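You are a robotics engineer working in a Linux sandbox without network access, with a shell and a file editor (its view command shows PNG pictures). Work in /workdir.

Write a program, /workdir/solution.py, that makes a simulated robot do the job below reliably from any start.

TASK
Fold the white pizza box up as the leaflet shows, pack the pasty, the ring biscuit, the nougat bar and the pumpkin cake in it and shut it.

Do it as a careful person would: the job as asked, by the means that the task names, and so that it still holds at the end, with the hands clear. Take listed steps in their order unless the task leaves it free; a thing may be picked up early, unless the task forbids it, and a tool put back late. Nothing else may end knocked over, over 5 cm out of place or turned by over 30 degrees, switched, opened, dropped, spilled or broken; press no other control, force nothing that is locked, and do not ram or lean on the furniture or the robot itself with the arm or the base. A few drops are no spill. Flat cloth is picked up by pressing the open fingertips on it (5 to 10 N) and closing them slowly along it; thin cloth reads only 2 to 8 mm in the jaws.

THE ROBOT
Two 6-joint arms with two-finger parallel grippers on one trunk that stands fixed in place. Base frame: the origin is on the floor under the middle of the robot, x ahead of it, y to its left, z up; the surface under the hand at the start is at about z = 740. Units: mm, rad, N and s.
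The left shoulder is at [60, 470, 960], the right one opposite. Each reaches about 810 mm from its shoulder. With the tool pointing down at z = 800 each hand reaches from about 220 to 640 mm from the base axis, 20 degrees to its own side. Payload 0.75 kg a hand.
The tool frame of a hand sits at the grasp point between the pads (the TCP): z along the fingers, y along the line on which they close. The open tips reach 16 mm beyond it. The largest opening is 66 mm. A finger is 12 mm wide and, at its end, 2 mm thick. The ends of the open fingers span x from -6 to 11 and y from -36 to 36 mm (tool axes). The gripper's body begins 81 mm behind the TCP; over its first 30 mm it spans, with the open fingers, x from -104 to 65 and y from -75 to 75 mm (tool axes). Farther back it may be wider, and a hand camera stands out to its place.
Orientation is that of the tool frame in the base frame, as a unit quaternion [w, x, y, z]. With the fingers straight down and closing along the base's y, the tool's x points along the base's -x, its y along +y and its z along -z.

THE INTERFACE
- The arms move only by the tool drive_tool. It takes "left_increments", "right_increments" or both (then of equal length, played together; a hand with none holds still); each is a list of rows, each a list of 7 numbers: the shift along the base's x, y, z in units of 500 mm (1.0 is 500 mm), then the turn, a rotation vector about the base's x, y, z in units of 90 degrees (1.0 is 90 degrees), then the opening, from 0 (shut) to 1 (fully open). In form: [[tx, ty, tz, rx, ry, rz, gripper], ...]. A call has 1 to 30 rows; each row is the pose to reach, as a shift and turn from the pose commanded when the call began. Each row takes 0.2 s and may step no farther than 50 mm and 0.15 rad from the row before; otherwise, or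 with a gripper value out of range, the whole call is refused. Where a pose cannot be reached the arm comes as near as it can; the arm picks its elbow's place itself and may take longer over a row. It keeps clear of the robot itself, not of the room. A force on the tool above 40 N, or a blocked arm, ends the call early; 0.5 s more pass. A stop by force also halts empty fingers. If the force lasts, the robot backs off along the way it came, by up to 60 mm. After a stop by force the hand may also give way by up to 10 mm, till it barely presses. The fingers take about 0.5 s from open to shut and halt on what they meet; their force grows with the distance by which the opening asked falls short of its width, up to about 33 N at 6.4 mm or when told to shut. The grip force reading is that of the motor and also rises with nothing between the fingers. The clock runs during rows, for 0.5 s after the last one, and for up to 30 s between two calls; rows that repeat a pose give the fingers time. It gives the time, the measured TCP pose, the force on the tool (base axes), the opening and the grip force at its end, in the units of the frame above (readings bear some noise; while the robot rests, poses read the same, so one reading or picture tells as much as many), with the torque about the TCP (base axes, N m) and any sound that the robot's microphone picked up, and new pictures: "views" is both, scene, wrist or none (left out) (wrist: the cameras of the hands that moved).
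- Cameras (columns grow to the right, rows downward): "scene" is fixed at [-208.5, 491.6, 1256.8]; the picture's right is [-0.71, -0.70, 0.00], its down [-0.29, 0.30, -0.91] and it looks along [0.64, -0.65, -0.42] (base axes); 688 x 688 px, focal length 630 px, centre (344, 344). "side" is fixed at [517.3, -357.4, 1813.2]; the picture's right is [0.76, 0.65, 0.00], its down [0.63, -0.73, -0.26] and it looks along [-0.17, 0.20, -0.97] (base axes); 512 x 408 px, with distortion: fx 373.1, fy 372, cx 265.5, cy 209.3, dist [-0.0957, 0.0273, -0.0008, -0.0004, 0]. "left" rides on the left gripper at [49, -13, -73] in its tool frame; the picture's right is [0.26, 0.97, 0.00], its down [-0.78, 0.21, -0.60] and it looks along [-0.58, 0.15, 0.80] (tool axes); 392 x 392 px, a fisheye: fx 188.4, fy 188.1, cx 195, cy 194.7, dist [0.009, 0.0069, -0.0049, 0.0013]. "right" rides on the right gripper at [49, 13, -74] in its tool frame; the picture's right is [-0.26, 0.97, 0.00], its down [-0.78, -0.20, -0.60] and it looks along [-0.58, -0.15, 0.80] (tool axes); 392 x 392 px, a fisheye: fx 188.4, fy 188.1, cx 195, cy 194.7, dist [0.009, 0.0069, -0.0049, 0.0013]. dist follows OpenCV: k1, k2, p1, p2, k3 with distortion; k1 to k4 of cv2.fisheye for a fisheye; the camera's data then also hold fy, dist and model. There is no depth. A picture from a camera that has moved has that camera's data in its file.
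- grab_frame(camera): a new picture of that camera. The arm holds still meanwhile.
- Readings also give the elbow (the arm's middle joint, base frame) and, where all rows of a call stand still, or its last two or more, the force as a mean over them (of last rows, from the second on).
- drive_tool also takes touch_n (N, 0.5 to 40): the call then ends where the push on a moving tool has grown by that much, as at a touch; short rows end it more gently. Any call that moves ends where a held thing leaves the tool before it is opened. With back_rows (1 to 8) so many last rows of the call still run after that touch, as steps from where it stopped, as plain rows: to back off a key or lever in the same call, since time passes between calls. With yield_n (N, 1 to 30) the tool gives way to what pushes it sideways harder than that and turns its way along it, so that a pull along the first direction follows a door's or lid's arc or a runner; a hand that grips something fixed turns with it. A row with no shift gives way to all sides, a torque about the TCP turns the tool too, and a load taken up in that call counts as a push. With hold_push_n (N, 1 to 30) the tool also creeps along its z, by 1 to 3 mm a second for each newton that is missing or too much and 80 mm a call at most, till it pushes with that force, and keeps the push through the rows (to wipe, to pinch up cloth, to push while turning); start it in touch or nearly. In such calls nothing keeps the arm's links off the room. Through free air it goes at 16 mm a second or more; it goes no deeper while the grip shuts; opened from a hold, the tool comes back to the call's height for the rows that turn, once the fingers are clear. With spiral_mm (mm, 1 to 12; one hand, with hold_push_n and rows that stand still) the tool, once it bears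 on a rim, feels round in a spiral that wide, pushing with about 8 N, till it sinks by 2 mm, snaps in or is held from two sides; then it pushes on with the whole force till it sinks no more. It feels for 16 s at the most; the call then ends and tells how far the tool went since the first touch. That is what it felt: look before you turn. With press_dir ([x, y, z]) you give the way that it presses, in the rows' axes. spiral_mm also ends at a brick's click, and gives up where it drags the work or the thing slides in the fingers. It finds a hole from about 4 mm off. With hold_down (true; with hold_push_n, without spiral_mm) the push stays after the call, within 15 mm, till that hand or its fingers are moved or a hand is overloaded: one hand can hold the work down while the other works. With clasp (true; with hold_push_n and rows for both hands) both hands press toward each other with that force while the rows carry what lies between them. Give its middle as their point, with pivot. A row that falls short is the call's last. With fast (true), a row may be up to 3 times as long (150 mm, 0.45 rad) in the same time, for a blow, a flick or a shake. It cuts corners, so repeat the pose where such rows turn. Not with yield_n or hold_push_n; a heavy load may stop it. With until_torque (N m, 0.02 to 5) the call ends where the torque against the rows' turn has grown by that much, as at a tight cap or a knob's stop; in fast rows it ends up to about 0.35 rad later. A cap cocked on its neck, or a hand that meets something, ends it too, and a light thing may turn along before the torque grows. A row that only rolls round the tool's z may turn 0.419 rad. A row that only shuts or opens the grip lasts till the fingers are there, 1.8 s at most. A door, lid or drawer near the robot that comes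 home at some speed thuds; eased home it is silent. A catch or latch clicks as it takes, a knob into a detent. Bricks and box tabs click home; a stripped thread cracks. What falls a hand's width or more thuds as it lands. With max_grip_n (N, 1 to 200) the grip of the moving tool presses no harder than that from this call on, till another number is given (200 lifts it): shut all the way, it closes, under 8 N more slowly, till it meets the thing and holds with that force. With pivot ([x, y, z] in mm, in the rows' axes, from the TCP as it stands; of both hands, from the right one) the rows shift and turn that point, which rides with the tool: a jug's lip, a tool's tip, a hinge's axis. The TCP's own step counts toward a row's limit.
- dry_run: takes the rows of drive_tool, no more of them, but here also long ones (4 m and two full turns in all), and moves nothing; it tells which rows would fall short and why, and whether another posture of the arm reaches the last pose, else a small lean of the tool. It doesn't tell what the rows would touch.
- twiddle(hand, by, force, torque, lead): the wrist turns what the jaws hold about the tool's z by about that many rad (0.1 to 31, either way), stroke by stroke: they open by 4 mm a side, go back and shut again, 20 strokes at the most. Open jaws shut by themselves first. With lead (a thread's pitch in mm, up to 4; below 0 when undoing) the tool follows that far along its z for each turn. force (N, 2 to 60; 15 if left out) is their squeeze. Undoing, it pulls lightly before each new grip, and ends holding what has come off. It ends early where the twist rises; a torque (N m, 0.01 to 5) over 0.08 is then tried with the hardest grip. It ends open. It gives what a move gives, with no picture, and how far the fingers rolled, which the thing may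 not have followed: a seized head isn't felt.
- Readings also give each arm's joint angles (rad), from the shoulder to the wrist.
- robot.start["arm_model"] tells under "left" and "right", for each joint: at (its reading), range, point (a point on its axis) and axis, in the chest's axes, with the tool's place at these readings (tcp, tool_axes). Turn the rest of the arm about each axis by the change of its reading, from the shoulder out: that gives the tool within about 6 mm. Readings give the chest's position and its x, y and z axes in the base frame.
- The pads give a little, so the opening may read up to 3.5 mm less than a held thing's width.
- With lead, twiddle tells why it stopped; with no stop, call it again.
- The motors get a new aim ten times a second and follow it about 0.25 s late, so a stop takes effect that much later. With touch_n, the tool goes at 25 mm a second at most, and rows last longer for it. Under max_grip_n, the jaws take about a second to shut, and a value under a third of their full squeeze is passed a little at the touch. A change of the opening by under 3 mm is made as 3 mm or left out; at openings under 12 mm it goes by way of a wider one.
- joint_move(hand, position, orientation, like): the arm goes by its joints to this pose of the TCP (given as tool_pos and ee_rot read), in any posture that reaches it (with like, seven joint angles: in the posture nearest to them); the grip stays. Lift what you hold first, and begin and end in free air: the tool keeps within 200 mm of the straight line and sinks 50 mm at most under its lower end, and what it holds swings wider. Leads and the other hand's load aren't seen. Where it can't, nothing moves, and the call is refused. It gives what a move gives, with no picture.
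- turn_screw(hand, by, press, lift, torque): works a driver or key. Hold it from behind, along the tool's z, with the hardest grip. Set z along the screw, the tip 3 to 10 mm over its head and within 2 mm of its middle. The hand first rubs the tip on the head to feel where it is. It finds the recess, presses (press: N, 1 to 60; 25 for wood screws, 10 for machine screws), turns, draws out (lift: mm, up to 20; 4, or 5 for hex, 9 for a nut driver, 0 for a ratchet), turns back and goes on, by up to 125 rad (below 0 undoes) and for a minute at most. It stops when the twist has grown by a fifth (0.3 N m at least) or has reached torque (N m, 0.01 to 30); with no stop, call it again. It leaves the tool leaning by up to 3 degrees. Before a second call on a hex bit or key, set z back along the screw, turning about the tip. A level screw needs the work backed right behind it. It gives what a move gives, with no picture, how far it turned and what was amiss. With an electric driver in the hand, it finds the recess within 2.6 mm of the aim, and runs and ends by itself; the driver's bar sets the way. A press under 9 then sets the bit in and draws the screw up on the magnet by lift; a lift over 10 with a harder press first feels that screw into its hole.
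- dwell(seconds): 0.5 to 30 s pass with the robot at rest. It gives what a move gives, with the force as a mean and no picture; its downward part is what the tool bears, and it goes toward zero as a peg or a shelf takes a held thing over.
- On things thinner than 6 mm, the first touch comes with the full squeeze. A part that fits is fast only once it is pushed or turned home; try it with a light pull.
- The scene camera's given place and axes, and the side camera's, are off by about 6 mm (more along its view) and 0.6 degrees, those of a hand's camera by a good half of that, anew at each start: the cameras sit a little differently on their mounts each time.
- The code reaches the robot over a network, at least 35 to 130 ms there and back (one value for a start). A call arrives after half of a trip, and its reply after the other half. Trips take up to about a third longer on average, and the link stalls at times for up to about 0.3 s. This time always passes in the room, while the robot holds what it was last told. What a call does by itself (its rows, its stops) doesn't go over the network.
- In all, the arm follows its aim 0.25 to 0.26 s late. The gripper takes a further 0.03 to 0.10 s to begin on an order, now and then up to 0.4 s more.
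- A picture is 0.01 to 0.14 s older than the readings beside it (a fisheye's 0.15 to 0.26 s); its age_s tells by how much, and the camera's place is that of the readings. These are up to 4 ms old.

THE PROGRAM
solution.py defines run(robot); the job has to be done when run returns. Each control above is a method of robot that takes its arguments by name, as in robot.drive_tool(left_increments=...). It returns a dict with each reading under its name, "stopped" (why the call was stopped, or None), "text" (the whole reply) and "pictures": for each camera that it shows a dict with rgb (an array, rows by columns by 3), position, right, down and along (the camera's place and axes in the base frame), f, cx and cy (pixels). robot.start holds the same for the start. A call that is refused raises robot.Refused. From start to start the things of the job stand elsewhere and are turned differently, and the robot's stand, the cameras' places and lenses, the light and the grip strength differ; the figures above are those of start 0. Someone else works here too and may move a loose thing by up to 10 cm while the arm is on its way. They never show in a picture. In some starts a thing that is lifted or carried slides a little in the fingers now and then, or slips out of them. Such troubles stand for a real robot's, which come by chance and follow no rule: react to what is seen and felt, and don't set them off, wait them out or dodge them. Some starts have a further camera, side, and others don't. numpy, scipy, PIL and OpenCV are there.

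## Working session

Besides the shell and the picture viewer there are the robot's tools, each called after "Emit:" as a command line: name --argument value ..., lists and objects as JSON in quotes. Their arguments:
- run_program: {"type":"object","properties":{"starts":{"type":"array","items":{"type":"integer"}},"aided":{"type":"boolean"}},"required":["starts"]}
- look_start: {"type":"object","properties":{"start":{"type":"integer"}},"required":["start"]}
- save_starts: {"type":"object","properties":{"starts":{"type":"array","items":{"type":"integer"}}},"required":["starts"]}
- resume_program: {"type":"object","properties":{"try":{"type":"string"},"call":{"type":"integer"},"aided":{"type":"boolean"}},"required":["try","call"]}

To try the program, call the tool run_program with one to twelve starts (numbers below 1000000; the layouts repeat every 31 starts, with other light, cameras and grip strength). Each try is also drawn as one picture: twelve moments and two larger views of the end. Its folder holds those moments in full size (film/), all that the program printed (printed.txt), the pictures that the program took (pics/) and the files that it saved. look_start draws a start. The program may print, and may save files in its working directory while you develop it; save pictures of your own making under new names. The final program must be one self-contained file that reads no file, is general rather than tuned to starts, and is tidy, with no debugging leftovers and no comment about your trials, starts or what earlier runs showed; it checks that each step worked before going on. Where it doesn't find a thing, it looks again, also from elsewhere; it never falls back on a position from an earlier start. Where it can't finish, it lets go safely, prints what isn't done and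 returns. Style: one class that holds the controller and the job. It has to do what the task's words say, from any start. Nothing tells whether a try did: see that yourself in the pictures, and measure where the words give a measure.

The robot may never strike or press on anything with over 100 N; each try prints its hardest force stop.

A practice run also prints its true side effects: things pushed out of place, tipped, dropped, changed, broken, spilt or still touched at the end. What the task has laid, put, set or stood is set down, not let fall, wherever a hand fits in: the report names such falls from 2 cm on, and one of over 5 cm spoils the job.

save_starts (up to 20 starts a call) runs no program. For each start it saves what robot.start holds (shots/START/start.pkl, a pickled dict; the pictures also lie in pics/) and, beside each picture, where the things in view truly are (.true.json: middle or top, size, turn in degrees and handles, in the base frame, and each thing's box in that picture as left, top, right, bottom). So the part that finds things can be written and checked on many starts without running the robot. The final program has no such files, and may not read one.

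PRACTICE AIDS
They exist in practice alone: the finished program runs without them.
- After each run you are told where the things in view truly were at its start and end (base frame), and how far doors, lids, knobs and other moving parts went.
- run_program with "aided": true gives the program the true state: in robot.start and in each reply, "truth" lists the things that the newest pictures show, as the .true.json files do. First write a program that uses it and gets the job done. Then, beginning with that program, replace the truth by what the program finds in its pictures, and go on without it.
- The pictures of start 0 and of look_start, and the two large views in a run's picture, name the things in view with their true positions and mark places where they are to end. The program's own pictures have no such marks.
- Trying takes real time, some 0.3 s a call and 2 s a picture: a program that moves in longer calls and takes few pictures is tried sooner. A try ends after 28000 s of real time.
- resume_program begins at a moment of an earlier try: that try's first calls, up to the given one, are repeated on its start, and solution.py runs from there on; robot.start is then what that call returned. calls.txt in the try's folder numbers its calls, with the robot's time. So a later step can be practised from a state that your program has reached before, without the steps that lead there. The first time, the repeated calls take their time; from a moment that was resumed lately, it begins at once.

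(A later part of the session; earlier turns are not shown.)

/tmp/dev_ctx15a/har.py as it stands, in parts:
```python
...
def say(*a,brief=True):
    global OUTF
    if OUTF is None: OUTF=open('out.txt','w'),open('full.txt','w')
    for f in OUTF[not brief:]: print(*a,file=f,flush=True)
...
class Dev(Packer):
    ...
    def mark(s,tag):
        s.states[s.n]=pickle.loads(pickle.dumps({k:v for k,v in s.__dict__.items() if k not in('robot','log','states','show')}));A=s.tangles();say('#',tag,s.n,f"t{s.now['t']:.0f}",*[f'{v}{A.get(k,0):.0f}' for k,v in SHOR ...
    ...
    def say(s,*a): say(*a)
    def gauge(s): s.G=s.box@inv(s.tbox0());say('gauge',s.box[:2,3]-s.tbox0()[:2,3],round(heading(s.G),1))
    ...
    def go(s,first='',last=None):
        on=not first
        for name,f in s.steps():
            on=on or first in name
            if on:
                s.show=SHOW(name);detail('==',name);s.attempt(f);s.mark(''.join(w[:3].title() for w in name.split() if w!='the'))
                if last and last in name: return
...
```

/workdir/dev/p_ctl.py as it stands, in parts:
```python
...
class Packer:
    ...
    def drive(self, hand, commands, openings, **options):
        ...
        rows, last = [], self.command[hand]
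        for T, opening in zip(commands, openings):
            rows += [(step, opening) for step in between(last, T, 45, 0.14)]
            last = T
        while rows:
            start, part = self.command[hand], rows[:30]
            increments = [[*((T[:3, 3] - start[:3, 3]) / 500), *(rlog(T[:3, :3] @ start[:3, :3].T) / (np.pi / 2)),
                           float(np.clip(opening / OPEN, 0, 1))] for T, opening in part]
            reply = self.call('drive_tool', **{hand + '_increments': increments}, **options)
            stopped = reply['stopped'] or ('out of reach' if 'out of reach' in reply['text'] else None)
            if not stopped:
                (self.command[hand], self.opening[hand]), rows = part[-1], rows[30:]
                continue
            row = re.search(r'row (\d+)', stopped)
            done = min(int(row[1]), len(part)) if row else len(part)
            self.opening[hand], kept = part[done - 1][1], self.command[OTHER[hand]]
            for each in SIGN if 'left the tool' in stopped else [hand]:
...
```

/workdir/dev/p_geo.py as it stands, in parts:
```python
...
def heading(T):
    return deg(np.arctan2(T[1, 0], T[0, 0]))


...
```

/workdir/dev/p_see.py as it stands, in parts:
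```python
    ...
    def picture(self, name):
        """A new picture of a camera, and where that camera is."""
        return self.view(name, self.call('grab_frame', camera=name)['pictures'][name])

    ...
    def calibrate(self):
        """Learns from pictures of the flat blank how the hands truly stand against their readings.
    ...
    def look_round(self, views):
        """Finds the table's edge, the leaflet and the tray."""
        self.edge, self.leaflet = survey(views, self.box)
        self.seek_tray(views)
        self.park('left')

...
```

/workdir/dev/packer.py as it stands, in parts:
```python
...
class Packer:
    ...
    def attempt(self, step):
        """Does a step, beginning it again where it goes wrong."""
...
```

View /workdir/runs/103_start1016/film.png

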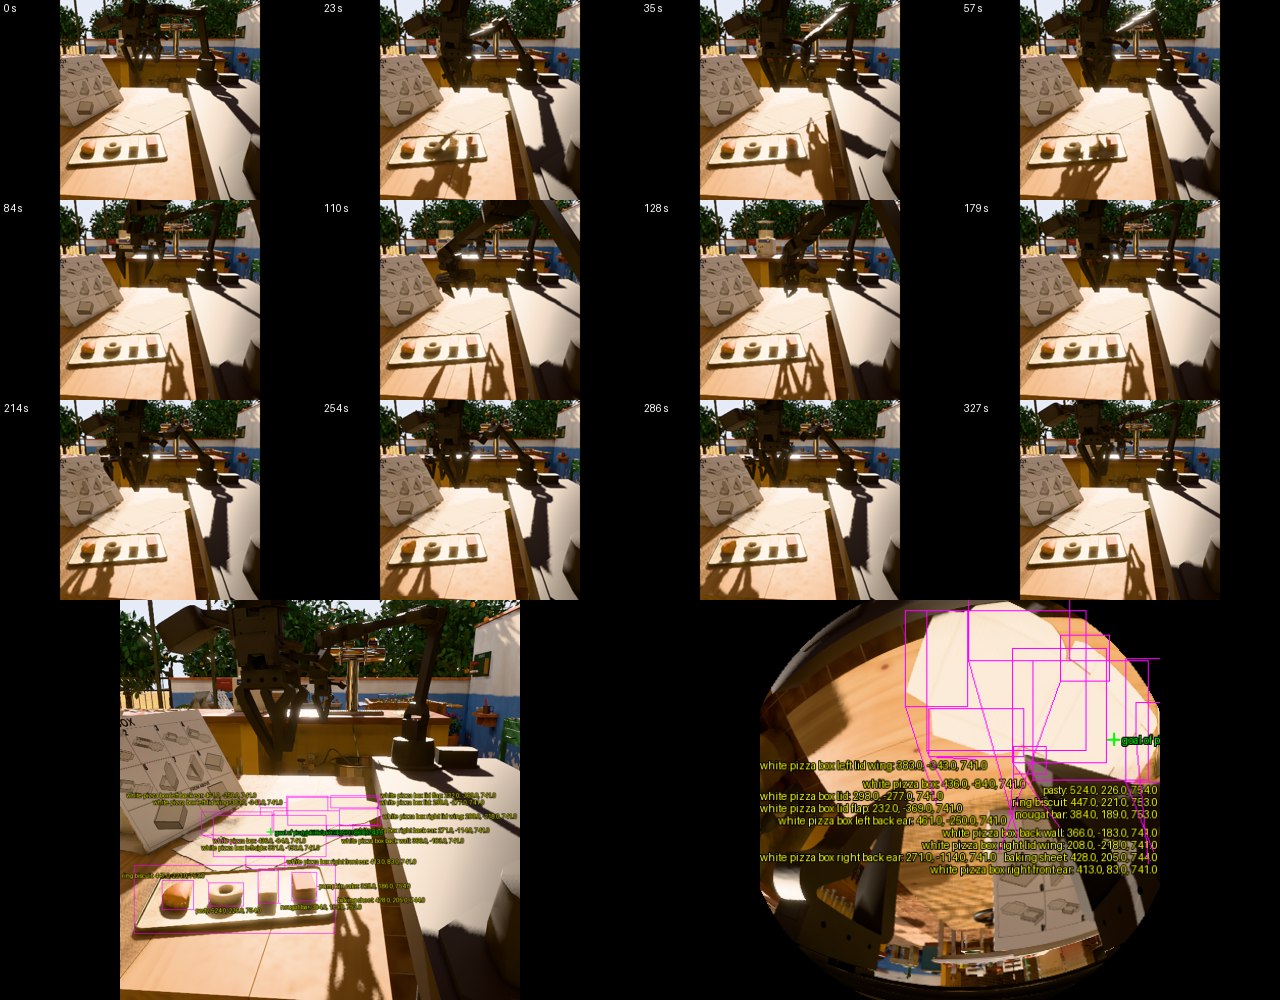

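View /workdir/runs/103_start1017/film.png

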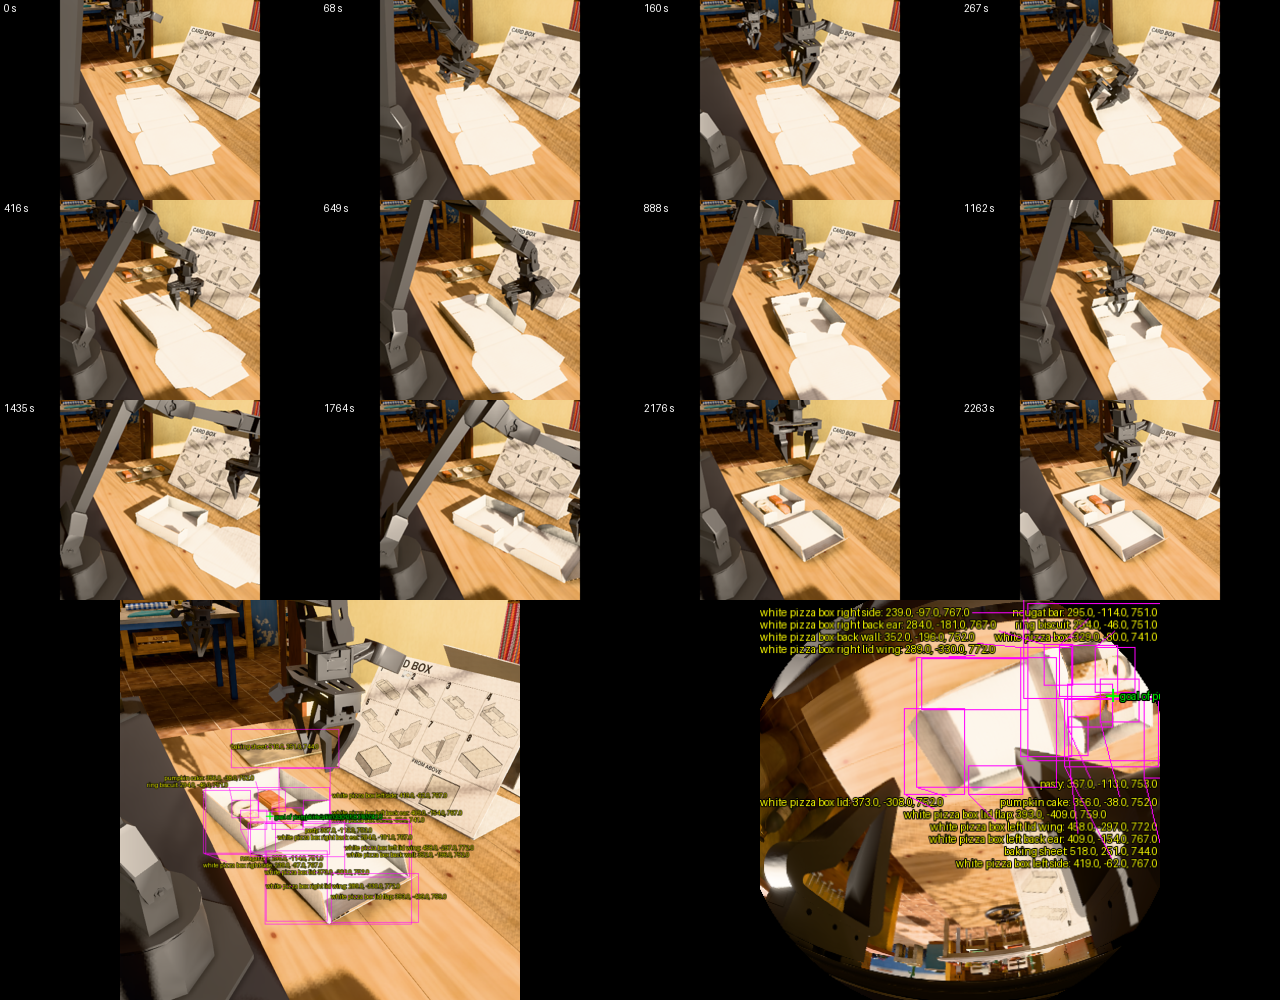

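View /workdir/runs/103_start1020/film.png

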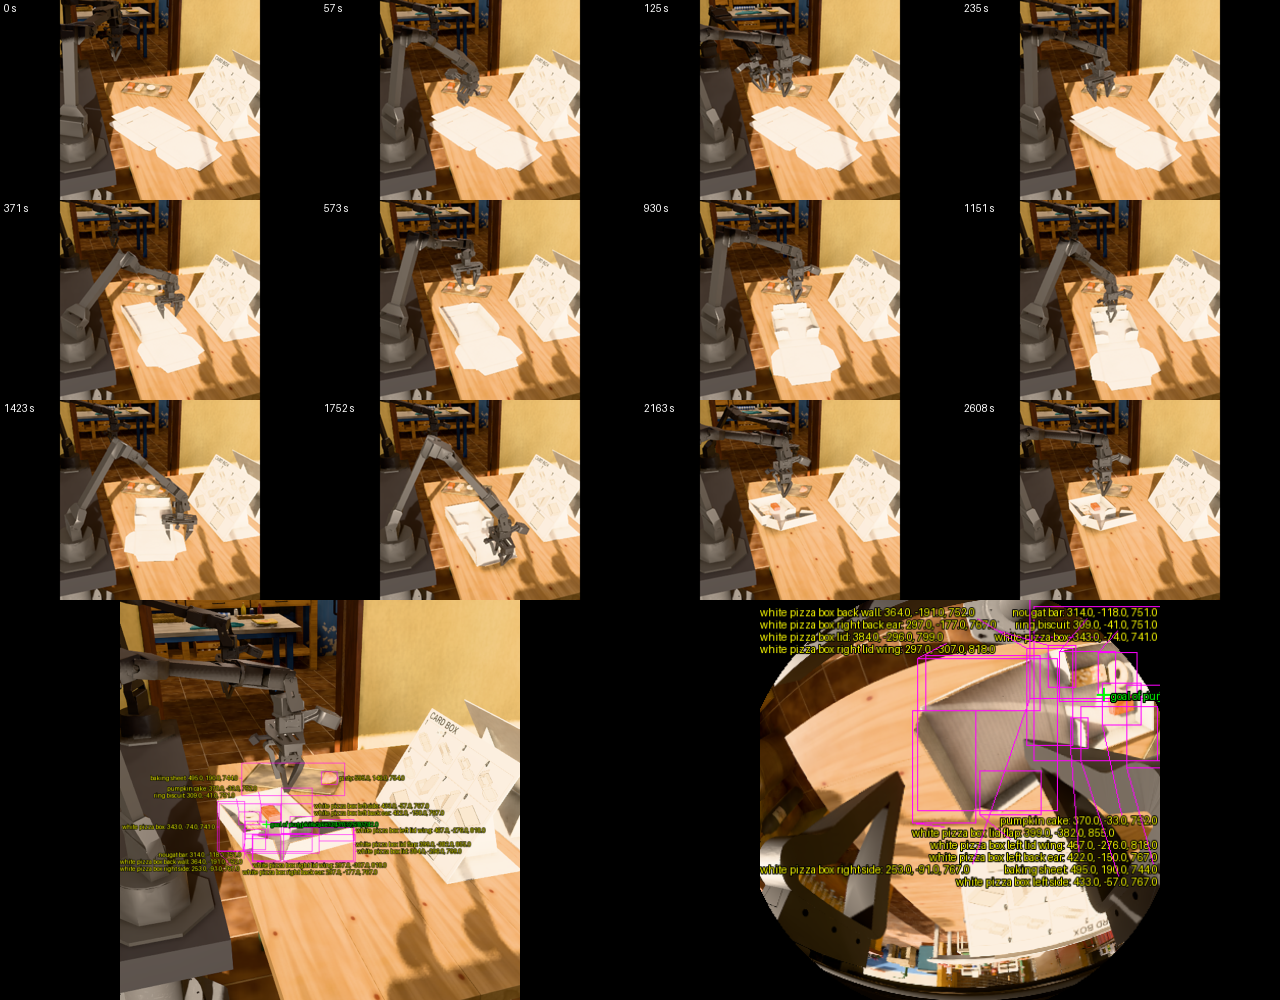

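```bash
cd /workdir/dev; sed -n 440,830p p_geo.py
```

```text
        k = picture['dist']
        r = np.hypot(X[..., 0], X[..., 1]) + 1e-9
        t = np.minimum(np.arctan2(r, X[..., 2]), 1.5)
        scale = t * np.polyval([k[3], k[2], k[1], k[0], 1], t * t) / r
        x, y = X[..., 0] * scale, X[..., 1] * scale
    else:
        z = np.maximum(X[..., 2], 1.0)
        x, y = X[..., 0] / z, X[..., 1] / z
        if picture.get('model'):
            k1, k2, p1, p2, k3 = picture['dist']
            r2 = np.minimum(x * x + y * y, 1.5)
            scale = np.polyval([k3, k2, k1, 1], r2)
            x, y = (x * scale + 2 * p1 * x * y + p2 * (r2 + 2 * x * x),
                    y * scale + p1 * (r2 + 2 * y * y) + 2 * p2 * x * y)
    return np.stack([picture['f'] * x + picture['cx'], picture.get('fy', picture['f']) * y + picture['cy']], -1)


def in_view(picture, px, margin=6):
    rows, columns = picture['rgb'].shape[:2]
    inside = (px > margin).all(-1) & (px[..., 0] < columns - 1 - margin) & (px[..., 1] < rows - 1 - margin)
    return inside & (map_coordinates(picture['clear'], [px[..., 1], px[..., 0]], order=0) > 0)


def clear_part(picture, tool, gap):
    """The part of a hand camera's picture that its own gripper doesn't hide; tool is in the camera's frame."""
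    clear = np.zeros(picture['rgb'].shape[:2], np.uint8)
    cv2.circle(clear, (int(picture['cx']), int(picture['cy'])), 203, 1, -1)
    for side in (1, -1):
        corners = FINGER * [1, side, 1] + [0, side * gap / 2, 0]
        edges = np.linspace(corners[:-4], corners[4:], 5).reshape(-1, 3)
        cv2.fillConvexPoly(clear, cv2.convexHull(np.int32(project(picture, apply(tool, edges)))), 0)
    rail = project(picture, apply(tool, [[0, y, -66] for y in np.linspace(-110, 110, 23)]))
    cv2.fillPoly(clear, [np.int32(np.vstack([rail, [[rail[-1, 0], 999], [rail[0, 0], 999]]]))], 0)
    return cv2.erode(clear, np.ones((7, 7), np.uint8))


def blank_out(picture, T, outline):
    """Takes a polygon, given in the frame T (as the camera sees it), out of a picture's clear part."""
    points = apply(T, dense(outline))
    px = project(picture, points[points[:, 2] > 0])
    if len(px) > 2:
        cv2.fillPoly(picture['clear'], [np.int32(px)], 0)


def sample(image, px):
    return map_coordinates(image, [px[..., 1], px[..., 0]], order=1, mode='nearest')


def top_view(picture, camera, frame, xs, ys):
    """The picture laid on the x-y plane of a frame (rows follow ys), and where it shows that plane."""
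    px = project(picture, apply(inv(camera) @ frame, lifted(np.dstack(np.meshgrid(xs, ys)), 0))).astype(np.float32)
    image = cv2.remap(picture['rgb'].astype(np.float32), px[..., 0], px[..., 1], cv2.INTER_LINEAR)
    return image, in_view(picture, px)


def box_mask(picture, T, angles, zoom=2):
    """The box's picture, T being its pose in the camera's frame: 2 where it is white, 1 where it is dull.

    Until the inner wall is rolled over, its outer face takes on the colour of the table.
    """
    mask, poses = np.zeros(np.array(picture['rgb'].shape[:2]) * zoom, np.uint8), panel_poses(angles)
    dull = [name for name in ('wall top', 'inner wall')
            if inv(T @ poses[name])[2, 3] < 1 and angles.get('inner wall', 0) < 80]
    for name in sorted(poses, key=lambda name: name in dull):
        px = (project(picture, apply(T @ poses[name], FACES[name])) + 0.5) * zoom - 0.5
        cv2.fillPoly(mask, [np.int32(np.clip(px, -9000, 9000) * 8)], 2 - (name in dull), shift=3)
    return mask


def masked(views, box, angles, inside=False):
    """The views with only that part left clear which lies outside the box's silhouette, or inside it."""
    def part(picture, camera):
        return cv2.erode(np.uint8((box_mask(picture, inv(camera) @ box, angles, 1) > 0) == inside), np.ones((7, 7)))

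    return [(dict(picture, clear=picture['clear'] & part(picture, camera)), camera) for picture, camera in views]


def rim_points(T, angles, panel, points):
    P = T @ np.array(list(panel_poses(angles).values()))
    return np.einsum('nij,nj->ni', P[panel, :3, :3], points) + P[panel, :3, 3]


def silhouette(picture, T, angles):
    """Points of the panels' rims that lie on the silhouette: panel, place in the blank, pixel, outward normal."""
    eyes = np.array([inv(T @ P)[2, 3] for P in panel_poses(angles).values()])
    points = np.c_[RIM_POINT, np.where(eyes[RIM_PANEL] > 1, CARD - 0.3, 0.3)]
    seen = rim_points(T, angles, RIM_PANEL, points)
    px = project(picture, seen)
    ahead = project(picture, rim_points(T, angles, RIM_PANEL, points + lifted(RIM_DIRECTION, 0))) - px
    normal = unit(np.c_[ahead[:, 1], -ahead[:, 0]])
    mask = box_mask(picture, T, angles).astype(np.float32)
    cover = sample(mask, (px[:, None] + normal[:, None] * np.array([-6, -4, -2, 2, 4, 6])[:, None] + 0.25) * 2)
    before, behind = cover[:, :3].mean(1), cover[:, 3:].mean(1)
    normal *= np.sign(before - behind)[:, None]
    spaced = np.diff(np.floor(np.cumsum(norm(ahead, axis=1)) * 2), prepend=-1) > 0
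    steep = unit(seen) @ T[:3, 2] < -0.36
    plain = np.ptp(cover.reshape(-1, 2, 3), axis=2).max(1) < 0.3
    ok = (np.abs(before - behind) > 0.8) & plain & in_view(picture, px) & spaced & steep
    return RIM_PANEL[ok], points[ok], px[ok], normal[ok]


def card_edges(picture, px, normal, reach):
    """Along each normal, the offset of the clearest step from card to table, and whether there is one.

    The card is whiter than the table, or it is darker where it lies in shade and the table in the sun.
    """
    s = np.arange(-reach - 4, reach + 4.01, 0.5)
    line = px[:, None] + normal[:, None] * s[None, :, None]
    r, g, b = (sample(picture['smooth'][..., i], line) for i in range(3))
    whiter = (b / (r + 8))[:, :-8] - (b / (r + 8))[:, 8:]
    fall, rise = b[:, 2:-6] - b[:, 6:-2], 0.7 * (g[:, 6:-2] - g[:, 2:-6])
    lit = fall * ((r[:, 8:] > 0.4 * r[:, :-8]) & (r[:, 8:] > 50) & (whiter > 0.06))
    shaded = rise * ((r[:, 8:] > 170) & (r[:, :-8] > 70) & (whiter > -0.12))
    score = np.maximum(lit, shaded) * (1 - 0.3 * np.abs(s[4:-4]) / reach)
    rows, best = np.arange(len(px))[:, None], 4 + np.argmax(score[:, 4:-4], 1)[:, None]
    near = np.arange(-3, 4)
    step = np.where(lit[rows, best] >= shaded[rows, best], fall[rows, best + near], rise[rows, best + near])
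    weight = np.maximum(step - 0.4 * step[:, 3:4], 0)
    offset = s[best[:, 0] + 4] + (weight * near * 0.5).sum(1) / (weight.sum(1) + 1e-6)
    return offset, score[rows, best][:, 0] > 14


def fit_outline(pictures, place, spread, reaches):
    """Fits the box's silhouette to pictures.

    place(x) gives the box's pose in each camera's frame, and its angles; x starts at zero, with this spread.
    Returns x, its covariance, the number of points that lie on an edge, and their share of all.
    """
    spread = np.r_[spread, 0.4]                       # the last one: pixels by which glare widens the card
    x, information, hits, share = np.zeros(len(spread)), np.eye(len(spread)), 0, 0.0
    for reach in reaches:
        poses, angles = place(x[:-1] * spread[:-1])
        edges, tried = [], 0
        for picture, T in zip(pictures, poses):
            panel, points, px, normal = silhouette(picture, T, angles)
            offset, found = card_edges(picture, px, normal, reach)
            target, tried = px + normal * offset[:, None], tried + len(px)
            found &= in_view(picture, target)
            edges.append((picture, panel[found], points[found], target[found], normal[found]))
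        if tried < 20:
            break

        def misses(y):
            poses, angles = place(y[:-1] * spread[:-1])
            return y[-1] * spread[-1] + np.concatenate([
                ((project(picture, rim_points(T, angles, panel, points)) - target) * normal).sum(1)
                for T, (picture, panel, points, target, normal) in zip(poses, edges)])

        miss = misses(x)
        J = np.array([misses(x + 0.02 * e) - miss for e in np.eye(len(x))]).T / 0.02
        step = np.zeros(len(x))
        for scale in np.maximum(reach * np.array([0.6, 0.4, 0.25, 0.17, 0.17, 0.17]), 0.5):
            weight = 1 / (1 + ((miss + J @ step) / scale) ** 2) / (0.6 + scale) ** 2
            information = J.T @ (J * weight[:, None])
            step = np.linalg.solve(information + np.eye(len(x)), -J.T @ (miss * weight) - x)
        x = x + step
        hits = int((np.abs(miss + J @ step) < 1).sum())
        share = hits / tried
    covariance = np.linalg.inv(information + np.diag([1e-6] * (len(x) - 1) + [1])) * np.outer(spread, spread)
    return x[:-1] * spread[:-1], covariance[:-1, :-1], hits, share


def fit_freely(picture, T, angles):
    """The box's pose in the camera's frame, from a rough guess T: pose, covariance, hits, share."""
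    x, _, _, _ = fit_outline([picture], lambda x: ([twist(x[:6]) @ T @ planar(*x[6:])], angles),
                             [8] * 3 + [0.04] * 3 + [20, 20, 4], (12, 8, 6))
    start = twist(x[:6]) @ T @ planar(*x[6:])
    x, covariance, hits, share = fit_outline([picture], lambda x: ([twist(x) @ start], angles),
                                             [10] * 3 + [0.04] * 3, (4, 3, 3))
    return twist(x) @ start, covariance, hits, share


def agreement(views, box, angles):
    """How well the box's silhouette lies on edges: points that do count for it, the others against it."""
    total = 0
    for picture, camera in views:
        _, _, px, normal = silhouette(picture, inv(camera) @ box, angles)
        offset, found = card_edges(picture, px, normal, 4)
        total += (found * np.maximum(1 - (offset / 3.5) ** 2, 0) - 0.5).sum()
    return total


def refit_box(views, box, angles, doubt, loose, reaches):
    """The box's place and angles as pictures show them, and the share of its silhouette that lies on edges."""
    def place(x):
        moved, slips = box @ planar(*x[:3]), x[3 + len(angles):].reshape(-1, 6)
        return ([twist(slip) @ inv(camera) @ moved for (_, camera), slip in zip(views, slips)],
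                {name: angle + change for (name, angle), change in zip(angles.items(), x[3:])})

    spread = [loose, loose, loose / 3] + [doubt[name] for name in angles] + ([0.5] * 3 + [0.002] * 3) * len(views)
    x, _, _, share = fit_outline([picture for picture, _ in views], place, spread, reaches)
    return box @ planar(*x[:3]), place(x)[1], share


def scan_creases(views, box, angles, doubt):
    """Like refit_box, but tries the whole range of each crease in much doubt; it may have fallen far short."""
    angles = dict(angles)
    for name in [name for name in angles if doubt[name] > 9]:
        tries = angles[name] + np.arange(-2 * doubt[name], 0.65 * doubt[name], 4)
        angles[name] = max(tries[(tries > -40 * ('ear' in name) - 4) & (tries < 105)], key=lambda angle: agreement(
            views, box, {**angles, name: angle}) - 3 * ((angle - angles[name]) / doubt[name]) ** 2)
    return refit_box(views, box, angles, {name: min(doubt[name], 6) for name in angles}, 3, (5, 4, 3))


def track_box(views, starts, angles, doubt):
    """The best fit of the box near any of these places."""
    starts = starts + [refit_box(views, box, angles, doubt, 10, (16, 10, 6, 4))[0] for box in starts]
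    return max((scan_creases(views, box, angles, doubt) for box in starts), key=lambda fit: agreement(views, *fit[:2]))


def grid(x_range, y_range, cell):
    return np.arange(*x_range, cell), np.arange(*y_range, cell)


def stacked_views(views, height, xs, ys):
    """Top views of a level plane from several pictures; not a number where a picture shows it badly."""
    images = []
    for picture, camera in views:
        image, seen = top_view(picture, camera, planar(0, 0, 0, height), xs, ys)
        seen &= np.hypot(*np.meshgrid(xs - camera[0, 3], ys - camera[1, 3])) < 1.7 * (camera[2, 3] - height)
        images.append(np.where(seen[..., None], image, np.nan))
    return np.array(images)


def quantile(stack, share):
    """A quantile along the first axis, leaving out what is not a number."""
    index = np.int32((np.isfinite(stack).sum(0) - 1).clip(0) * share + 0.5)
    return np.take_along_axis(np.sort(stack, 0), index[None], 0)[0]


def whiteness(image):
    return image[..., 2] / (image[..., 0] + 8)


def drawn(shapes, xs, ys):
    """A mask of polygons on a grid."""
    mask = np.zeros((len(ys), len(xs)), np.uint8)
    for shape in shapes:
        cv2.fillPoly(mask, [np.int32((shape[:, :2] - [xs[0], ys[0]]) / (xs[1] - xs[0]) * 8)], 1, shift=3)
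    return mask


def matches(image, xs, ys, shapes, band, angles):
    """For each angle, the place where an image is highest on the shapes and lowest round them; best first."""
    cell = xs[1] - xs[0]
    half = int((max(norm(shape[:, :2], axis=1).max() for shape in shapes) + band) / cell) + 1
    span, found = np.arange(-half, half + 1) * cell, []
    for angle in angles:
        inside = drawn([apply(planar(0, 0, angle), shape) for shape in shapes], span, span)
        disc = cv2.getStructuringElement(cv2.MORPH_ELLIPSE, (2 * int(band / cell) + 1,) * 2)
        around = cv2.dilate(inside, disc) - inside
        score = cv2.filter2D(np.float32(np.nan_to_num(image)), -1,
                             np.float32(inside / inside.sum() - around / around.sum()),
                             borderType=cv2.BORDER_CONSTANT)
        row, column = np.unravel_index(np.argmax(score), score.shape)
        found.append((score[row, column], planar(xs[column], ys[row], angle, TABLE)))
    return sorted(found, key=lambda item: -item[0])


def rectangle(length, width):
    return np.array([[1, 1, 0], [-1, 1, 0], [-1, -1, 0], [1, -1, 0]]) * [length / 2, width / 2, 0]


def box_shapes(angles):
    return [apply(P, FACES[name]) for name, P in panel_poses(angles).items()]


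def box_candidates(picture, camera, angles, count):
    """Places on the table where the picture looks most like the box, best first."""
    xs, ys = grid((-150, 1150), (-1000, 600), 8.0)
    image, seen = top_view(picture, camera, planar(0, 0, 0, TABLE), xs, ys)
    seen &= image[..., 0] > 70
    if seen.sum() < 500:
        return []
    low, high = np.percentile(whiteness(image)[seen], [25, 95])
    card = np.clip(3 * (2 * whiteness(image) - low - high) / (high - low + 0.05), -1, 1) * seen
    best = []
    for _, B in matches(card, xs, ys, box_shapes(angles), 36, range(-60, 61, 4)):
        if all(apart(B, other)[0] > 40 or apart(B, other)[1] > 0.12 for other in best):
            best.append(B)
    return best[:count]


def edge_field(stack, faint):
    """Where top views agree on an edge: its direction of rise as a complex number, at most 1 in size."""
    down, across = np.gradient(stack, axis=(1, 2))
    rise = np.nan_to_num(across + 1j * down)
    return (rise / (np.abs(rise) + faint)).sum(0) / (np.isfinite(across + down).sum(0) + 0.5)


def match_outline(field, xs, ys, points, directions, angles, parts):
    """Score and place where an outline lies best on an edge field that rises inward.

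    The outline is cut into so many parts, and the best one doesn't count.
    """
    cell = xs[1] - xs[0]
    half, best = int(norm(points, axis=1).max() / cell) + 2, (-1, None)
    images = [cv2.GaussianBlur(np.float32(image), (0, 0), 0.7) for image in (field.real, field.imag)]
    for angle in angles:
        turn, scores = np.exp(1j * rad(angle)), []
        for part in np.array_split(np.arange(len(points)), parts):
            at, kernel = points[part] @ [1, 1j] * turn / cell, np.zeros((2 * half + 1,) * 2, complex)
            np.add.at(kernel, (np.int32(at.imag + half + 0.5), np.int32(at.real + half + 0.5)),
                      directions[part] @ [1j, -1] * turn / len(part))
            scores.append(sum(cv2.filter2D(image, -1, np.float32(weights), borderType=cv2.BORDER_CONSTANT)
                              for image, weights in zip(images, (kernel.real, kernel.imag))))
        score = np.sort(scores, 0)[:-1].mean(0)
        row, column = np.unravel_index(np.argmax(score), score.shape)
        if score[row, column] > best[0]:
            best = (score[row, column], planar(xs[column], ys[row], angle, TABLE))
    return best


def find_tray(views, angles=range(0, 180, 2)):
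    """The middle of the tray, which is greyer than the table, with x along it at one of these angles; or None."""
    xs, ys = grid((100, 950), (-250, 500), 4.0)
    field = edge_field(stacked_views(views, TABLE + 7, xs, ys) @ [-1, 1, 0], 4)
    score, tray = match_outline(field, xs, ys, *along_outline(rectangle(*TRAY)[:, :2], 4), angles, 4)
    return tray if score > 0.15 else None


def survey(views, box):
    """The x of the table's near edge, and the middle of the leaflet's foot (x pointing behind it), if it is near."""
    xs, ys = grid((60, 1000), (-750, 350), 4.0)
    stack = stacked_views(views, TABLE, xs, ys)
    rise = edge_field(np.log(stack[..., 0] + 10), 0.1).real[(ys > -450) & (ys < 200)].mean(0)
    edge = xs[np.argmax(np.convolve(rise, np.ones(3), 'same') * (xs < box[0, 3] - 90))]
    blank = cv2.dilate(drawn([apply(box, shape) for shape in box_shapes({})], xs, ys), np.ones((3, 3), np.uint8))
    field = edge_field(whiteness(stack), 0.04) * (blank == 0) * (xs > box[0, 3])
    points, directions = along_outline(rectangle(LEAFLET, LEAFLET)[:, :2] + [LEAFLET / 2, 0], 4)
    low = points[:, 0] < 40
    score, leaflet = match_outline(field, xs, ys, points[low], directions[low], range(-45, 46), 2)
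    return edge, leaflet if score > 0.2 else planar(xs[-1], 0, 0, TABLE)


def food_shape(name, x, y):
    """Whether points of a food's frame lie on it."""
    length, width = FOODS[name][:2]
    if name == 'ring biscuit':
        return np.abs(np.hypot(x, y) - length / 3) < length / 6
    if name == 'pasty':
        return (y > -width / 2) & (np.hypot(2 * x / length, y / width + 0.5) < 1)
    return (np.abs(x) < length / 2) & (np.abs(y) < width / 2)


def clear_of(foods, points, margin):
    """Which points keep a margin from all of these foods, given by name and pose."""
    return np.all([(np.abs(apply(inv(food), points)[..., :2]) > np.divide(FOODS[name][:2], 2) + margin).any(-1)
                   for name, food in foods.items()], 0)


def food_masks(name, angle, cell, boxed):
    """A food's shape on a small grid, then the parts of its surroundings from which it has to stand out."""
    span = np.arange(-int(54 / cell), int(54 / cell) + 1) * cell
    at = (span + 1j * span[:, None]) * np.exp(-1j * rad(angle))
    inside = np.uint8(food_shape(name, at.real, at.imag))
    around = cv2.dilate(inside, cv2.getStructuringElement(cv2.MORPH_ELLIPSE, (2 * int(8 / cell) + 1,) * 2)) - inside
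    if name == 'ring biscuit':
        return [inside, np.abs(at) < 8] + [around * (np.abs(at) > 20)] * (not boxed)
    return [inside, around * (at.imag + at.real / 3 > 0), around * (at.imag + at.real / 3 < 0)]


def standing_out(image, masks):
    """At each place, how far an image is higher under the first mask than under all others, against its grain."""
    seen, value, parts = np.float32(np.isfinite(image)), np.float32(np.nan_to_num(image)), []
    for mask in masks:
        share, total, squares = (cv2.filter2D(layer, -1, np.float32(mask / mask.sum()), borderType=cv2.BORDER_CONSTANT)
                                 for layer in (seen, value, value**2))
        mean = total / (share + 1e-3)
        parts.append((share, mean, np.abs(squares / (share + 1e-3) - mean**2)))
    share, mean, variance = np.moveaxis(parts, 1, 0)
    contrast = mean[0] - (mean[1:].max(0) + mean[1:].mean(0)) / 2
    return contrast / np.sqrt(variance[0] + variance[1:].mean(0) + 100) * np.clip(share.min(0) / 0.5, 0, 1)


def find_food(name, views, middle, reach, taken, boxed=False):
    """How clearly a food shows within reach of a place and away from the taken ones, and where it lies."""
    length, width, height, _ = FOODS[name]
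    turns = np.arange(0, {'ring biscuit': 1, 'pasty': 360}.get(name, 180), 10)
    weights = TINTS[name] if not boxed else (0.4, 0, -0.4) if length > width else (0.1, 0.1, 0.1)
    for cell in (3.0, 1.0):
        xs, ys = grid(*(middle[:2, None] + np.array([-1, 1]) * (reach + 56)), cell)
        tint = quantile(stacked_views(views, TABLE + TRAY_FLOOR + height / 2, xs, ys) @ weights, 0.5)
        points = np.dstack(np.meshgrid(xs, ys))
        allowed = (norm(points - middle[:2], axis=2) <= reach) & clear_of(taken, lifted(points, 0), 10)
        scores = np.array([standing_out(tint, food_masks(name, turn, cell, boxed)) * allowed for turn in turns])
        best = np.unravel_index(np.argmax(scores), scores.shape)
        middle, reach, turn = points[best[1:]], 5, turns[best[0]]
        turns = turn + np.arange(-8, 9, 2) * (length > width)
    return scores[best], planar(*middle, turn, TABLE)
```

```bash
cd /workdir; cp solution.py dev/solution_v2.txt; sed -n '925,987p' runs/103_start1017/calls.txt | tr '\n' ';' | sed 's/ s / /g;s/drive_tool/d/g;s/grab_frame/PIC/g'; echo; ls runs/103_start1017/pics | tail -50 | grep png | tr '\n' ' '; ls runs/103_start1017/film; cat dev/mont.py; cat dev/summ.py; cat dev/o.sh dev/f.sh
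cat > solution.py <<'EOF'
import sys; sys.path.insert(0,'/workdir/dev')
from har import *
@main
def run(robot):
    c=Dev(robot); c.attempt(lambda: c.look_round(c.calibrate())); c.gauge(); say('edge',c.edge,c.leaflet[:2,3],heading(c.leaflet),c.tray[:2,3]); c.mark('cal'); c.go()
EOF
```

```text
925 2120.8 d;926 2120.9 PIC;927 2127.7 d;928 2128.9 d;929 2135.1 d;930 2136.4 d;931 2137.7 d;932 2139.4 d;933 2141.7 d;934 2144.6 d;935 2145.4 joint_move;936 2146.2 joint_move;937 2151.4 d;938 2156.9 d;939 2157.0 PIC;940 2161.7 d;941 2161.7 PIC;942 2165.3 d;943 2165.3 PIC;944 2169.5 d;945 2169.5 PIC;946 2176.1 d;947 2177.7 d;948 2177.7 PIC;949 2189.8 d;950 2189.8 PIC;951 2189.9 PIC;952 2190.0 PIC;953 2191.5 joint_move;954 2192.2 joint_move;955 2193.8 d;956 2193.9 PIC;957 2198.4 d;958 2198.5 PIC;959 2201.7 d;960 2201.8 PIC;961 2206.7 d;962 2206.8 PIC;963 2211.8 d;964 2211.8 PIC;965 2224.7 d;966 2224.8 PIC;967 2224.8 PIC;968 2224.9 PIC;969 2226.3 joint_move;970 2227.1 joint_move;971 2228.6 d;972 2228.7 PIC;973 2233.2 d;974 2233.3 PIC;975 2236.6 d;976 2236.7 PIC;977 2241.7 d;978 2241.7 PIC;979 2246.7 d;980 2246.7 PIC;981 2259.5 d;982 2259.5 PIC;983 2259.6 PIC;984 2259.6 PIC;985 2261.1 joint_move;986 2261.9 joint_move;987 2263.5 d;
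890_right.png 892_right.png 895_left.png 897_left.png 900_left.png 903_right.png 906_right.png 908_right.png 915_right.png 917_right.png 920_left.png 922_left.png 929_left.png 935_left.png 937_left.png 944_left.png 950_left.png 952_left.png 961_left.png 967_left.png 970_left.png 977_left.png 983_left.png 986_right.png 988_right.png 00_0s.png
01_68s.png
02_160s.png
03_267s.png
04_416s.png
05_649s.png
06_888s.png
07_1162s.png
08_1435s.png
09_1764s.png
10_2176s.png
11_2263s.png
import sys,cv2,numpy as np
def mont(files,out,cols,size=None,labels=None):
    ims=[]
    for i,f in enumerate(files):
        im=cv2.imread(f) if isinstance(f,str) else f.copy()
        if size: im=cv2.resize(im,size,interpolation=cv2.INTER_AREA if im.shape[1]>size[0] else cv2.INTER_CUBIC)
        lab=labels[i] if labels else (f[-30:] if isinstance(f,str) else str(i))
        cv2.putText(im,lab,(3,12),0,0.4,(0,0,0),3);cv2.putText(im,lab,(3,12),0,0.4,(0,255,255),1)
        ims.append(im)
    h=max(i.shape[0] for i in ims);w=max(i.shape[1] for i in ims)
    rows=(len(ims)+cols-1)//cols
    M=np.zeros((rows*h,cols*w,3),np.uint8)
    for k,im in enumerate(ims): M[k//cols*h:k//cols*h+im.shape[0],k%cols*w:k%cols*w+im.shape[1]]=im
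    cv2.imwrite(out,M)
if __name__=='__main__':
    out=sys.argv[1];cols=int(sys.argv[2]);sz=sys.argv[3]
    size=None if sz=='0' else tuple(map(int,sz.split('x')))
    mont(sys.argv[4:],out,cols,size)
import json,pickle,glob,numpy as np
for s in range(40):
    T={}
    for f in glob.glob(f'shots/{s}/pics/*.true.json'):
        for t in json.load(open(f))['things']: T[t['name']]=t
    st=pickle.load(open(f'shots/{s}/start.pkl','rb'))
    box=[n for n in T if n.endswith('box')]
    b=T[box[0]]
    print(s,box,b['centre'],b['size'],b['yaw'],'cams',list(st['pictures']), 'scene',st['pictures']['scene']['position'], 'chest',st['chest position'])
    print('    ',[(n,T[n]['centre'],T[n]['yaw'],T[n]['size']) for n in T if not n.startswith(box[0])])
    print('    ',[n[len(box[0]):] for n in T if n.startswith(box[0])])
#!/bin/bash
# o.sh [n]: out.txt of the last n runs
for d in $(ls -d /workdir/runs/* | tail -${1:-1}); do basename $d; cat $d/out.txt | sed 's/  */ /g; s/\[ /[/g; s/\.0\b//g; s/\. / /g; s/\.\]/]/g; s/, / /g' | cut -c1-220; done
#!/bin/bash
# f.sh RUN pattern [n]: detail lines of a run from the step matching pattern
cat /workdir/runs/$1/full.txt | sed -n "/== .*$2/,\$p" | head -${3:-30} | sed 's/  */ /g; s/\[ /[/g; s/\.0\b//g; s/\. / /g; s/\.\]/]/g; s/, / /g' | cut -c1-200
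```

Emit:
run_program --starts '[1016,1017,1020]' --aided true

```text
start 1016: the program ran to its end; ended at 332 s after 141 calls; force stops 0; side effects: none; picture: runs/104_start1016/film.png
truly, at the start (base frame, mm): white pizza box middle [376.0, -110.0, 741.0], turned 145.0 degrees; pasty middle [524.0, 226.0, 754.0], turned -74.0 degrees; white pizza box inside top [375.0, -111.0, 742.0], turned 145.0 degrees; ring biscuit middle [447.0, 221.0, 753.0], turned -78.0 degrees; nougat bar middle [384.0, 189.0, 753.0], turned -81.0 degrees; pumpkin cake middle [325.0, 186.0, 754.0], turned -76.0 degrees; baking sheet middle [428.0, 205.0, 744.0], turned -78.0 degrees; white pizza box right side middle [280.0, -43.0, 741.0], turned to 0.0 degrees (shut 90.0, open 0.0); white pizza box back wall middle [307.0, -209.0, 741.0], turned to -0.0 degrees (shut 90.0, open 0.0); white pizza box right back ear middle [212.0, -142.0, 741.0], turned to 0.0 degrees (shut 90.0, open 0.0); white pizza box front wall middle [445.0, -10.0, 741.0], turned to -0.0 degrees (shut 90.0, open 0.0); white pizza box right front ear middle [351.0, 57.0, 741.0], turned to -0.0 degrees (shut 90.0, open 0.0); white pizza box left side middle [472.0, -176.0, 741.0], turned to -0.0 degrees (shut 90.0, open 0.0); white pizza box wall top middle [461.0, 13.0, 741.0], turned to -0.0 degrees (shut 90.0, open 0.0); white pizza box left back ear middle [402.0, -275.0, 741.0], turned to 0.0 degrees (shut 90.0, open 0.0); white pizza box inner wall middle [477.0, 35.0, 741.0], turned to -0.0 degrees (shut 90.0, open 0.0)
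truly, at the end (base frame, mm): white pizza box middle [438.0, -94.0, 741.0], turned 144.0 degrees; pasty middle [524.0, 226.0, 754.0], turned -74.0 degrees; white pizza box inside top [437.0, -95.0, 743.0], turned 144.0 degrees; ring biscuit middle [447.0, 221.0, 753.0], turned -78.0 degrees; nougat bar middle [384.0, 189.0, 753.0], turned -81.0 degrees; pumpkin cake middle [325.0, 186.0, 754.0], turned -76.0 degrees; white pizza box left side middle [533.0, -162.0, 741.0], turned to 0.1 degrees (shut 90.0, open 0.0); box leaflet middle [700.0, -168.0, 873.0], turned -104.0 degrees; white pizza box left back ear middle [462.0, -260.0, 741.0], turned to 0.0 degrees (shut 90.0, open 0.0); white pizza box left front ear middle [604.0, -63.0, 741.0], turned to 0.1 degrees (shut 90.0, open 0.0); white pizza box back wall middle [368.0, -193.0, 741.0], turned to -0.0 degrees (shut 90.0, open 0.0); white pizza box front wall middle [509.0, 4.0, 741.0], turned to 0.0 degrees (shut 90.0, open 0.0); white pizza box wall top middle [525.0, 27.0, 741.0], turned to 0.0 degrees (shut 90.0, open 0.0); white pizza box inner wall middle [541.0, 49.0, 741.0], turned to 0.0 degrees (shut 90.0, open 0.0); white pizza box right side middle [343.0, -26.0, 741.0], turned to 0.1 degrees (shut 90.0, open 0.0); white pizza box left lid wing middle [385.0, -353.0, 741.0], turned to 0.0 degrees (shut 90.0, open 0.0)
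truly, parts that move: white pizza box right side turns from 90 (shut) to 0 (open) degrees: 0 at the start, 0 to 0.1 on the way, 0.1 at the end; white pizza box back wall turns from 90 (shut) to 0 (open) degrees: -0 at the start, -0 to -0 on the way, -0 at the end; white pizza box right back ear turns from 90 (shut) to 0 (open) degrees: 0 at the start, 0 to 0.1 on the way, 0.1 at the end; white pizza box front wall turns from 90 (shut) to 0 (open) degrees: -0 at the start, -0 to -0 on the way, 0 at the end; white pizza box right front ear turns from 90 (shut) to 0 (open) degrees: -0 at the start, -0 to -0 on the way, 0 at the end; white pizza box left side turns from 90 (shut) to 0 (open) degrees: -0 at the start, -0 to 0.1 on the way, 0.1 at the end; white pizza box wall top turns from 90 (shut) to 0 (open) degrees: -0 at the start, -0 to -0 on the way, 0 at the end; white pizza box left back ear turns from 90 (shut) to 0 (open) degrees: 0 at the start, 0 to 0 on the way, 0 at the end

start 1017: the program ran to its end; ended at 2185 s after 963 calls; force stops 0; side effects: none; picture: runs/104_start1017/film.png
truly, at the start (base frame, mm): white pizza box middle [412.0, -108.0, 741.0], turned 173.0 degrees; pasty middle [617.0, 255.0, 754.0], turned -84.0 degrees; white pizza box inside top [412.0, -110.0, 742.0], turned 173.0 degrees; ring biscuit middle [539.0, 264.0, 753.0], turned -88.0 degrees; nougat bar middle [472.0, 243.0, 753.0], turned -91.0 degrees; pumpkin cake middle [414.0, 251.0, 754.0], turned -86.0 degrees; white pizza box right side middle [297.0, -93.0, 741.0], turned to 0.0 degrees (shut 90.0, open 0.0); white pizza box right front ear middle [312.0, 28.0, 741.0], turned to -0.0 degrees (shut 90.0, open 0.0); white pizza box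 front wall middle [428.0, 12.0, 741.0], turned to -0.0 degrees (shut 90.0, open 0.0); white pizza box wall top middle [431.0, 40.0, 741.0], turned to -0.0 degrees (shut 90.0, open 0.0); white pizza box right back ear middle [282.0, -213.0, 741.0], turned to 0.0 degrees (shut 90.0, open 0.0); white pizza box back wall middle [397.0, -228.0, 741.0], turned to -0.0 degrees (shut 90.0, open 0.0); white pizza box inner wall middle [435.0, 67.0, 741.0], turned to 0.0 degrees (shut 90.0, open 0.0); baking sheet middle [518.0, 251.0, 744.0], turned -88.0 degrees; white pizza box left side middle [528.0, -123.0, 741.0], turned to 0.0 degrees (shut 90.0, open 0.0); white pizza box left front ear middle [543.0, -2.0, 741.0], turned to -0.0 degrees (shut 90.0, open 0.0)
truly, at the end (base frame, mm): white pizza box middle [322.0, -85.0, 741.0], turned -172.0 degrees; pasty middle [364.0, -118.0, 753.0], turned -82.0 degrees; white pizza box inside top [322.0, -87.0, 742.0], turned -172.0 degrees; ring biscuit middle [293.0, -50.0, 751.0], turned -169.0 degrees; nougat bar middle [294.0, -129.0, 751.0], turned -83.0 degrees; pumpkin cake middle [355.0, -43.0, 752.0], turned -82.0 degrees; white pizza box back wall middle [336.0, -181.0, 767.0], turned to 87.6 degrees (shut 90.0, open 0.0); white pizza box lid middle [323.0, -91.0, 793.0], turned to 91.4 degrees (shut 90.0, open 0.0); white pizza box right back ear middle [273.0, -186.0, 766.0], turned to 90.4 degrees (shut 90.0, open 0.0); white pizza box left back ear middle [398.0, -167.0, 766.0], turned to 90.8 degrees (shut 90.0, open 0.0); white pizza box right lid wing middle [236.0, -100.0, 773.0], turned to 90.2 degrees (shut 90.0, open 0.0); white pizza box left lid wing middle [406.0, -75.0, 774.0], turned to 95.5 degrees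 (shut 90.0, open 0.0); white pizza box right side middle [232.0, -98.0, 767.0], turned to 90.7 degrees (shut 90.0, open 0.0); white pizza box left side middle [412.0, -72.0, 767.0], turned to 90.3 degrees (shut 90.0, open 0.0); white pizza box wall top middle [308.0, 7.0, 792.0], turned to 90.8 degrees (shut 90.0, open 0.0); baking sheet middle [518.0, 251.0, 744.0], turned -88.0 degrees
truly, parts that move: white pizza box right side turns from 90 (shut) to 0 (open) degrees: 0 at the start, 0 to 144.5 on the way, 90.7 at the end; white pizza box right front ear turns from 90 (shut) to 0 (open) degrees: -0 at the start, -20 to 153.7 on the way, 89.6 at the end; white pizza box front wall turns from 90 (shut) to 0 (open) degrees: -0 at the start, -0.1 to 90.4 on the way, 89.5 at the end; white pizza box wall top turns from 90 (shut) to 0 (open) degrees: -0 at the start, -0 to 144.9 on the way, 90.8 at the end; white pizza box right back ear turns from 90 (shut) to 0 (open) degrees: 0 at the start, -20 to 163.1 on the way, 90.4 at the end; white pizza box back wall turns from 90 (shut) to 0 (open) degrees: -0 at the start, -2.7 to 90.9 on the way, 87.6 at the end; white pizza box inner wall turns from 90 (shut) to 0 (open) degrees: 0 at the start, 0 to 107.2 on the way, 88.4 at the end; white pizza box left side turns from 90 (shut) to 0 (open) degrees: 0 at the start, 0 to 141.8 on the way, 90.3 at the end

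start 1020: the program ran to its end; ended at 2529 s after 1082 calls; force stops 0; side effects: none; picture: runs/104_start1020/film.png
truly, at the start (base frame, mm): white pizza box middle [397.0, -227.0, 741.0], turned -155.0 degrees; pasty middle [579.0, 139.0, 754.0], turned -117.0 degrees; white pizza box inside top [397.0, -228.0, 742.0], turned -155.0 degrees; ring biscuit middle [520.0, 189.0, 753.0], turned -121.0 degrees; nougat bar middle [452.0, 208.0, 753.0], turned -124.0 degrees; pumpkin cake middle [407.0, 247.0, 754.0], turned -119.0 degrees; white pizza box right front ear middle [239.0, -167.0, 741.0], turned to -0.0 degrees (shut 90.0, open 0.0); white pizza box wall top middle [332.0, -92.0, 741.0], turned to -0.0 degrees (shut 90.0, open 0.0); white pizza box inner wall middle [321.0, -67.0, 741.0], turned to 0.0 degrees (shut 90.0, open 0.0); white pizza box front wall middle [345.0, -117.0, 741.0], turned to -0.0 degrees (shut 90.0, open 0.0); baking sheet middle [494.0, 190.0, 744.0], turned -121.0 degrees; white pizza box right side middle [291.0, -277.0, 741.0], turned to 0.0 degrees (shut 90.0, open 0.0); white pizza box left front ear middle [449.0, -66.0, 741.0], turned to -0.0 degrees (shut 90.0, open 0.0); white pizza box left side middle [502.0, -176.0, 741.0], turned to 0.0 degrees (shut 90.0, open 0.0); white pizza box right back ear middle [343.0, -385.0, 741.0], turned to 0.0 degrees (shut 90.0, open 0.0); white pizza box back wall middle [449.0, -336.0, 741.0], turned to -0.0 degrees (shut 90.0, open 0.0)
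truly, at the end (base frame, mm): white pizza box middle [343.0, -74.0, 741.0], turned -170.0 degrees; pasty middle [595.0, 145.0, 754.0], turned -113.0 degrees; white pizza box inside top [343.0, -75.0, 742.0], turned -170.0 degrees; ring biscuit middle [309.0, -42.0, 751.0], turned -160.0 degrees; nougat bar middle [315.0, -118.0, 751.0], turned -80.0 degrees; pumpkin cake middle [371.0, -33.0, 752.0], turned -80.0 degrees; white pizza box lid flap middle [399.0, -380.0, 858.0], turned to 55.2 degrees (shut 90.0, open 0.0); white pizza box right lid wing middle [297.0, -306.0, 820.0], turned to 90.2 degrees (shut 90.0, open 0.0); baking sheet middle [495.0, 190.0, 744.0], turned -121.0 degrees; white pizza box lid middle [383.0, -295.0, 801.0], turned to -2.0 degrees (shut 90.0, open 0.0); white pizza box left lid wing middle [466.0, -274.0, 820.0], turned to 95.0 degrees (shut 90.0, open 0.0); white pizza box left front ear middle [387.0, 29.0, 766.0], turned to 89.6 degrees (shut 90.0, open 0.0); white pizza box right back ear middle [296.0, -176.0, 767.0], turned to 90.5 degrees (shut 90.0, open 0.0); white pizza box back wall middle [364.0, -190.0, 752.0], turned to 26.0 degrees (shut 90.0, open 0.0); white pizza box wall top middle [326.0, 18.0, 792.0], turned to 89.6 degrees (shut 90.0, open 0.0); white pizza box left back ear middle [422.0, -149.0, 766.0], turned to 99.0 degrees (shut 90.0, open 0.0)
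truly, parts that move: white pizza box right front ear turns from 90 (shut) to 0 (open) degrees: -0 at the start, -17.6 to 128.7 on the way, 89.6 at the end; white pizza box wall top turns from 90 (shut) to 0 (open) degrees: -0 at the start, -0 to 148.3 on the way, 89.6 at the end; white pizza box inner wall turns from 90 (shut) to 0 (open) degrees: 0 at the start, 0 to 107.7 on the way, 89.5 at the end; white pizza box front wall turns from 90 (shut) to 0 (open) degrees: -0 at the start, -6.3 to 90.5 on the way, 89.4 at the end; white pizza box right side turns from 90 (shut) to 0 (open) degrees: 0 at the start, 0 to 143.6 on the way, 89.2 at the end; white pizza box left front ear turns from 90 (shut) to 0 (open) degrees: -0 at the start, -19.2 to 149.9 on the way, 89.6 at the end; white pizza box left side turns from 90 (shut) to 0 (open) degrees: 0 at the start, 0 to 144.2 on the way, 89.8 at the end; white pizza box right back ear turns from 90 (shut) to 0 (open) degrees: 0 at the start, -17.6 to 153.5 on the way, 90.5 at the end
```

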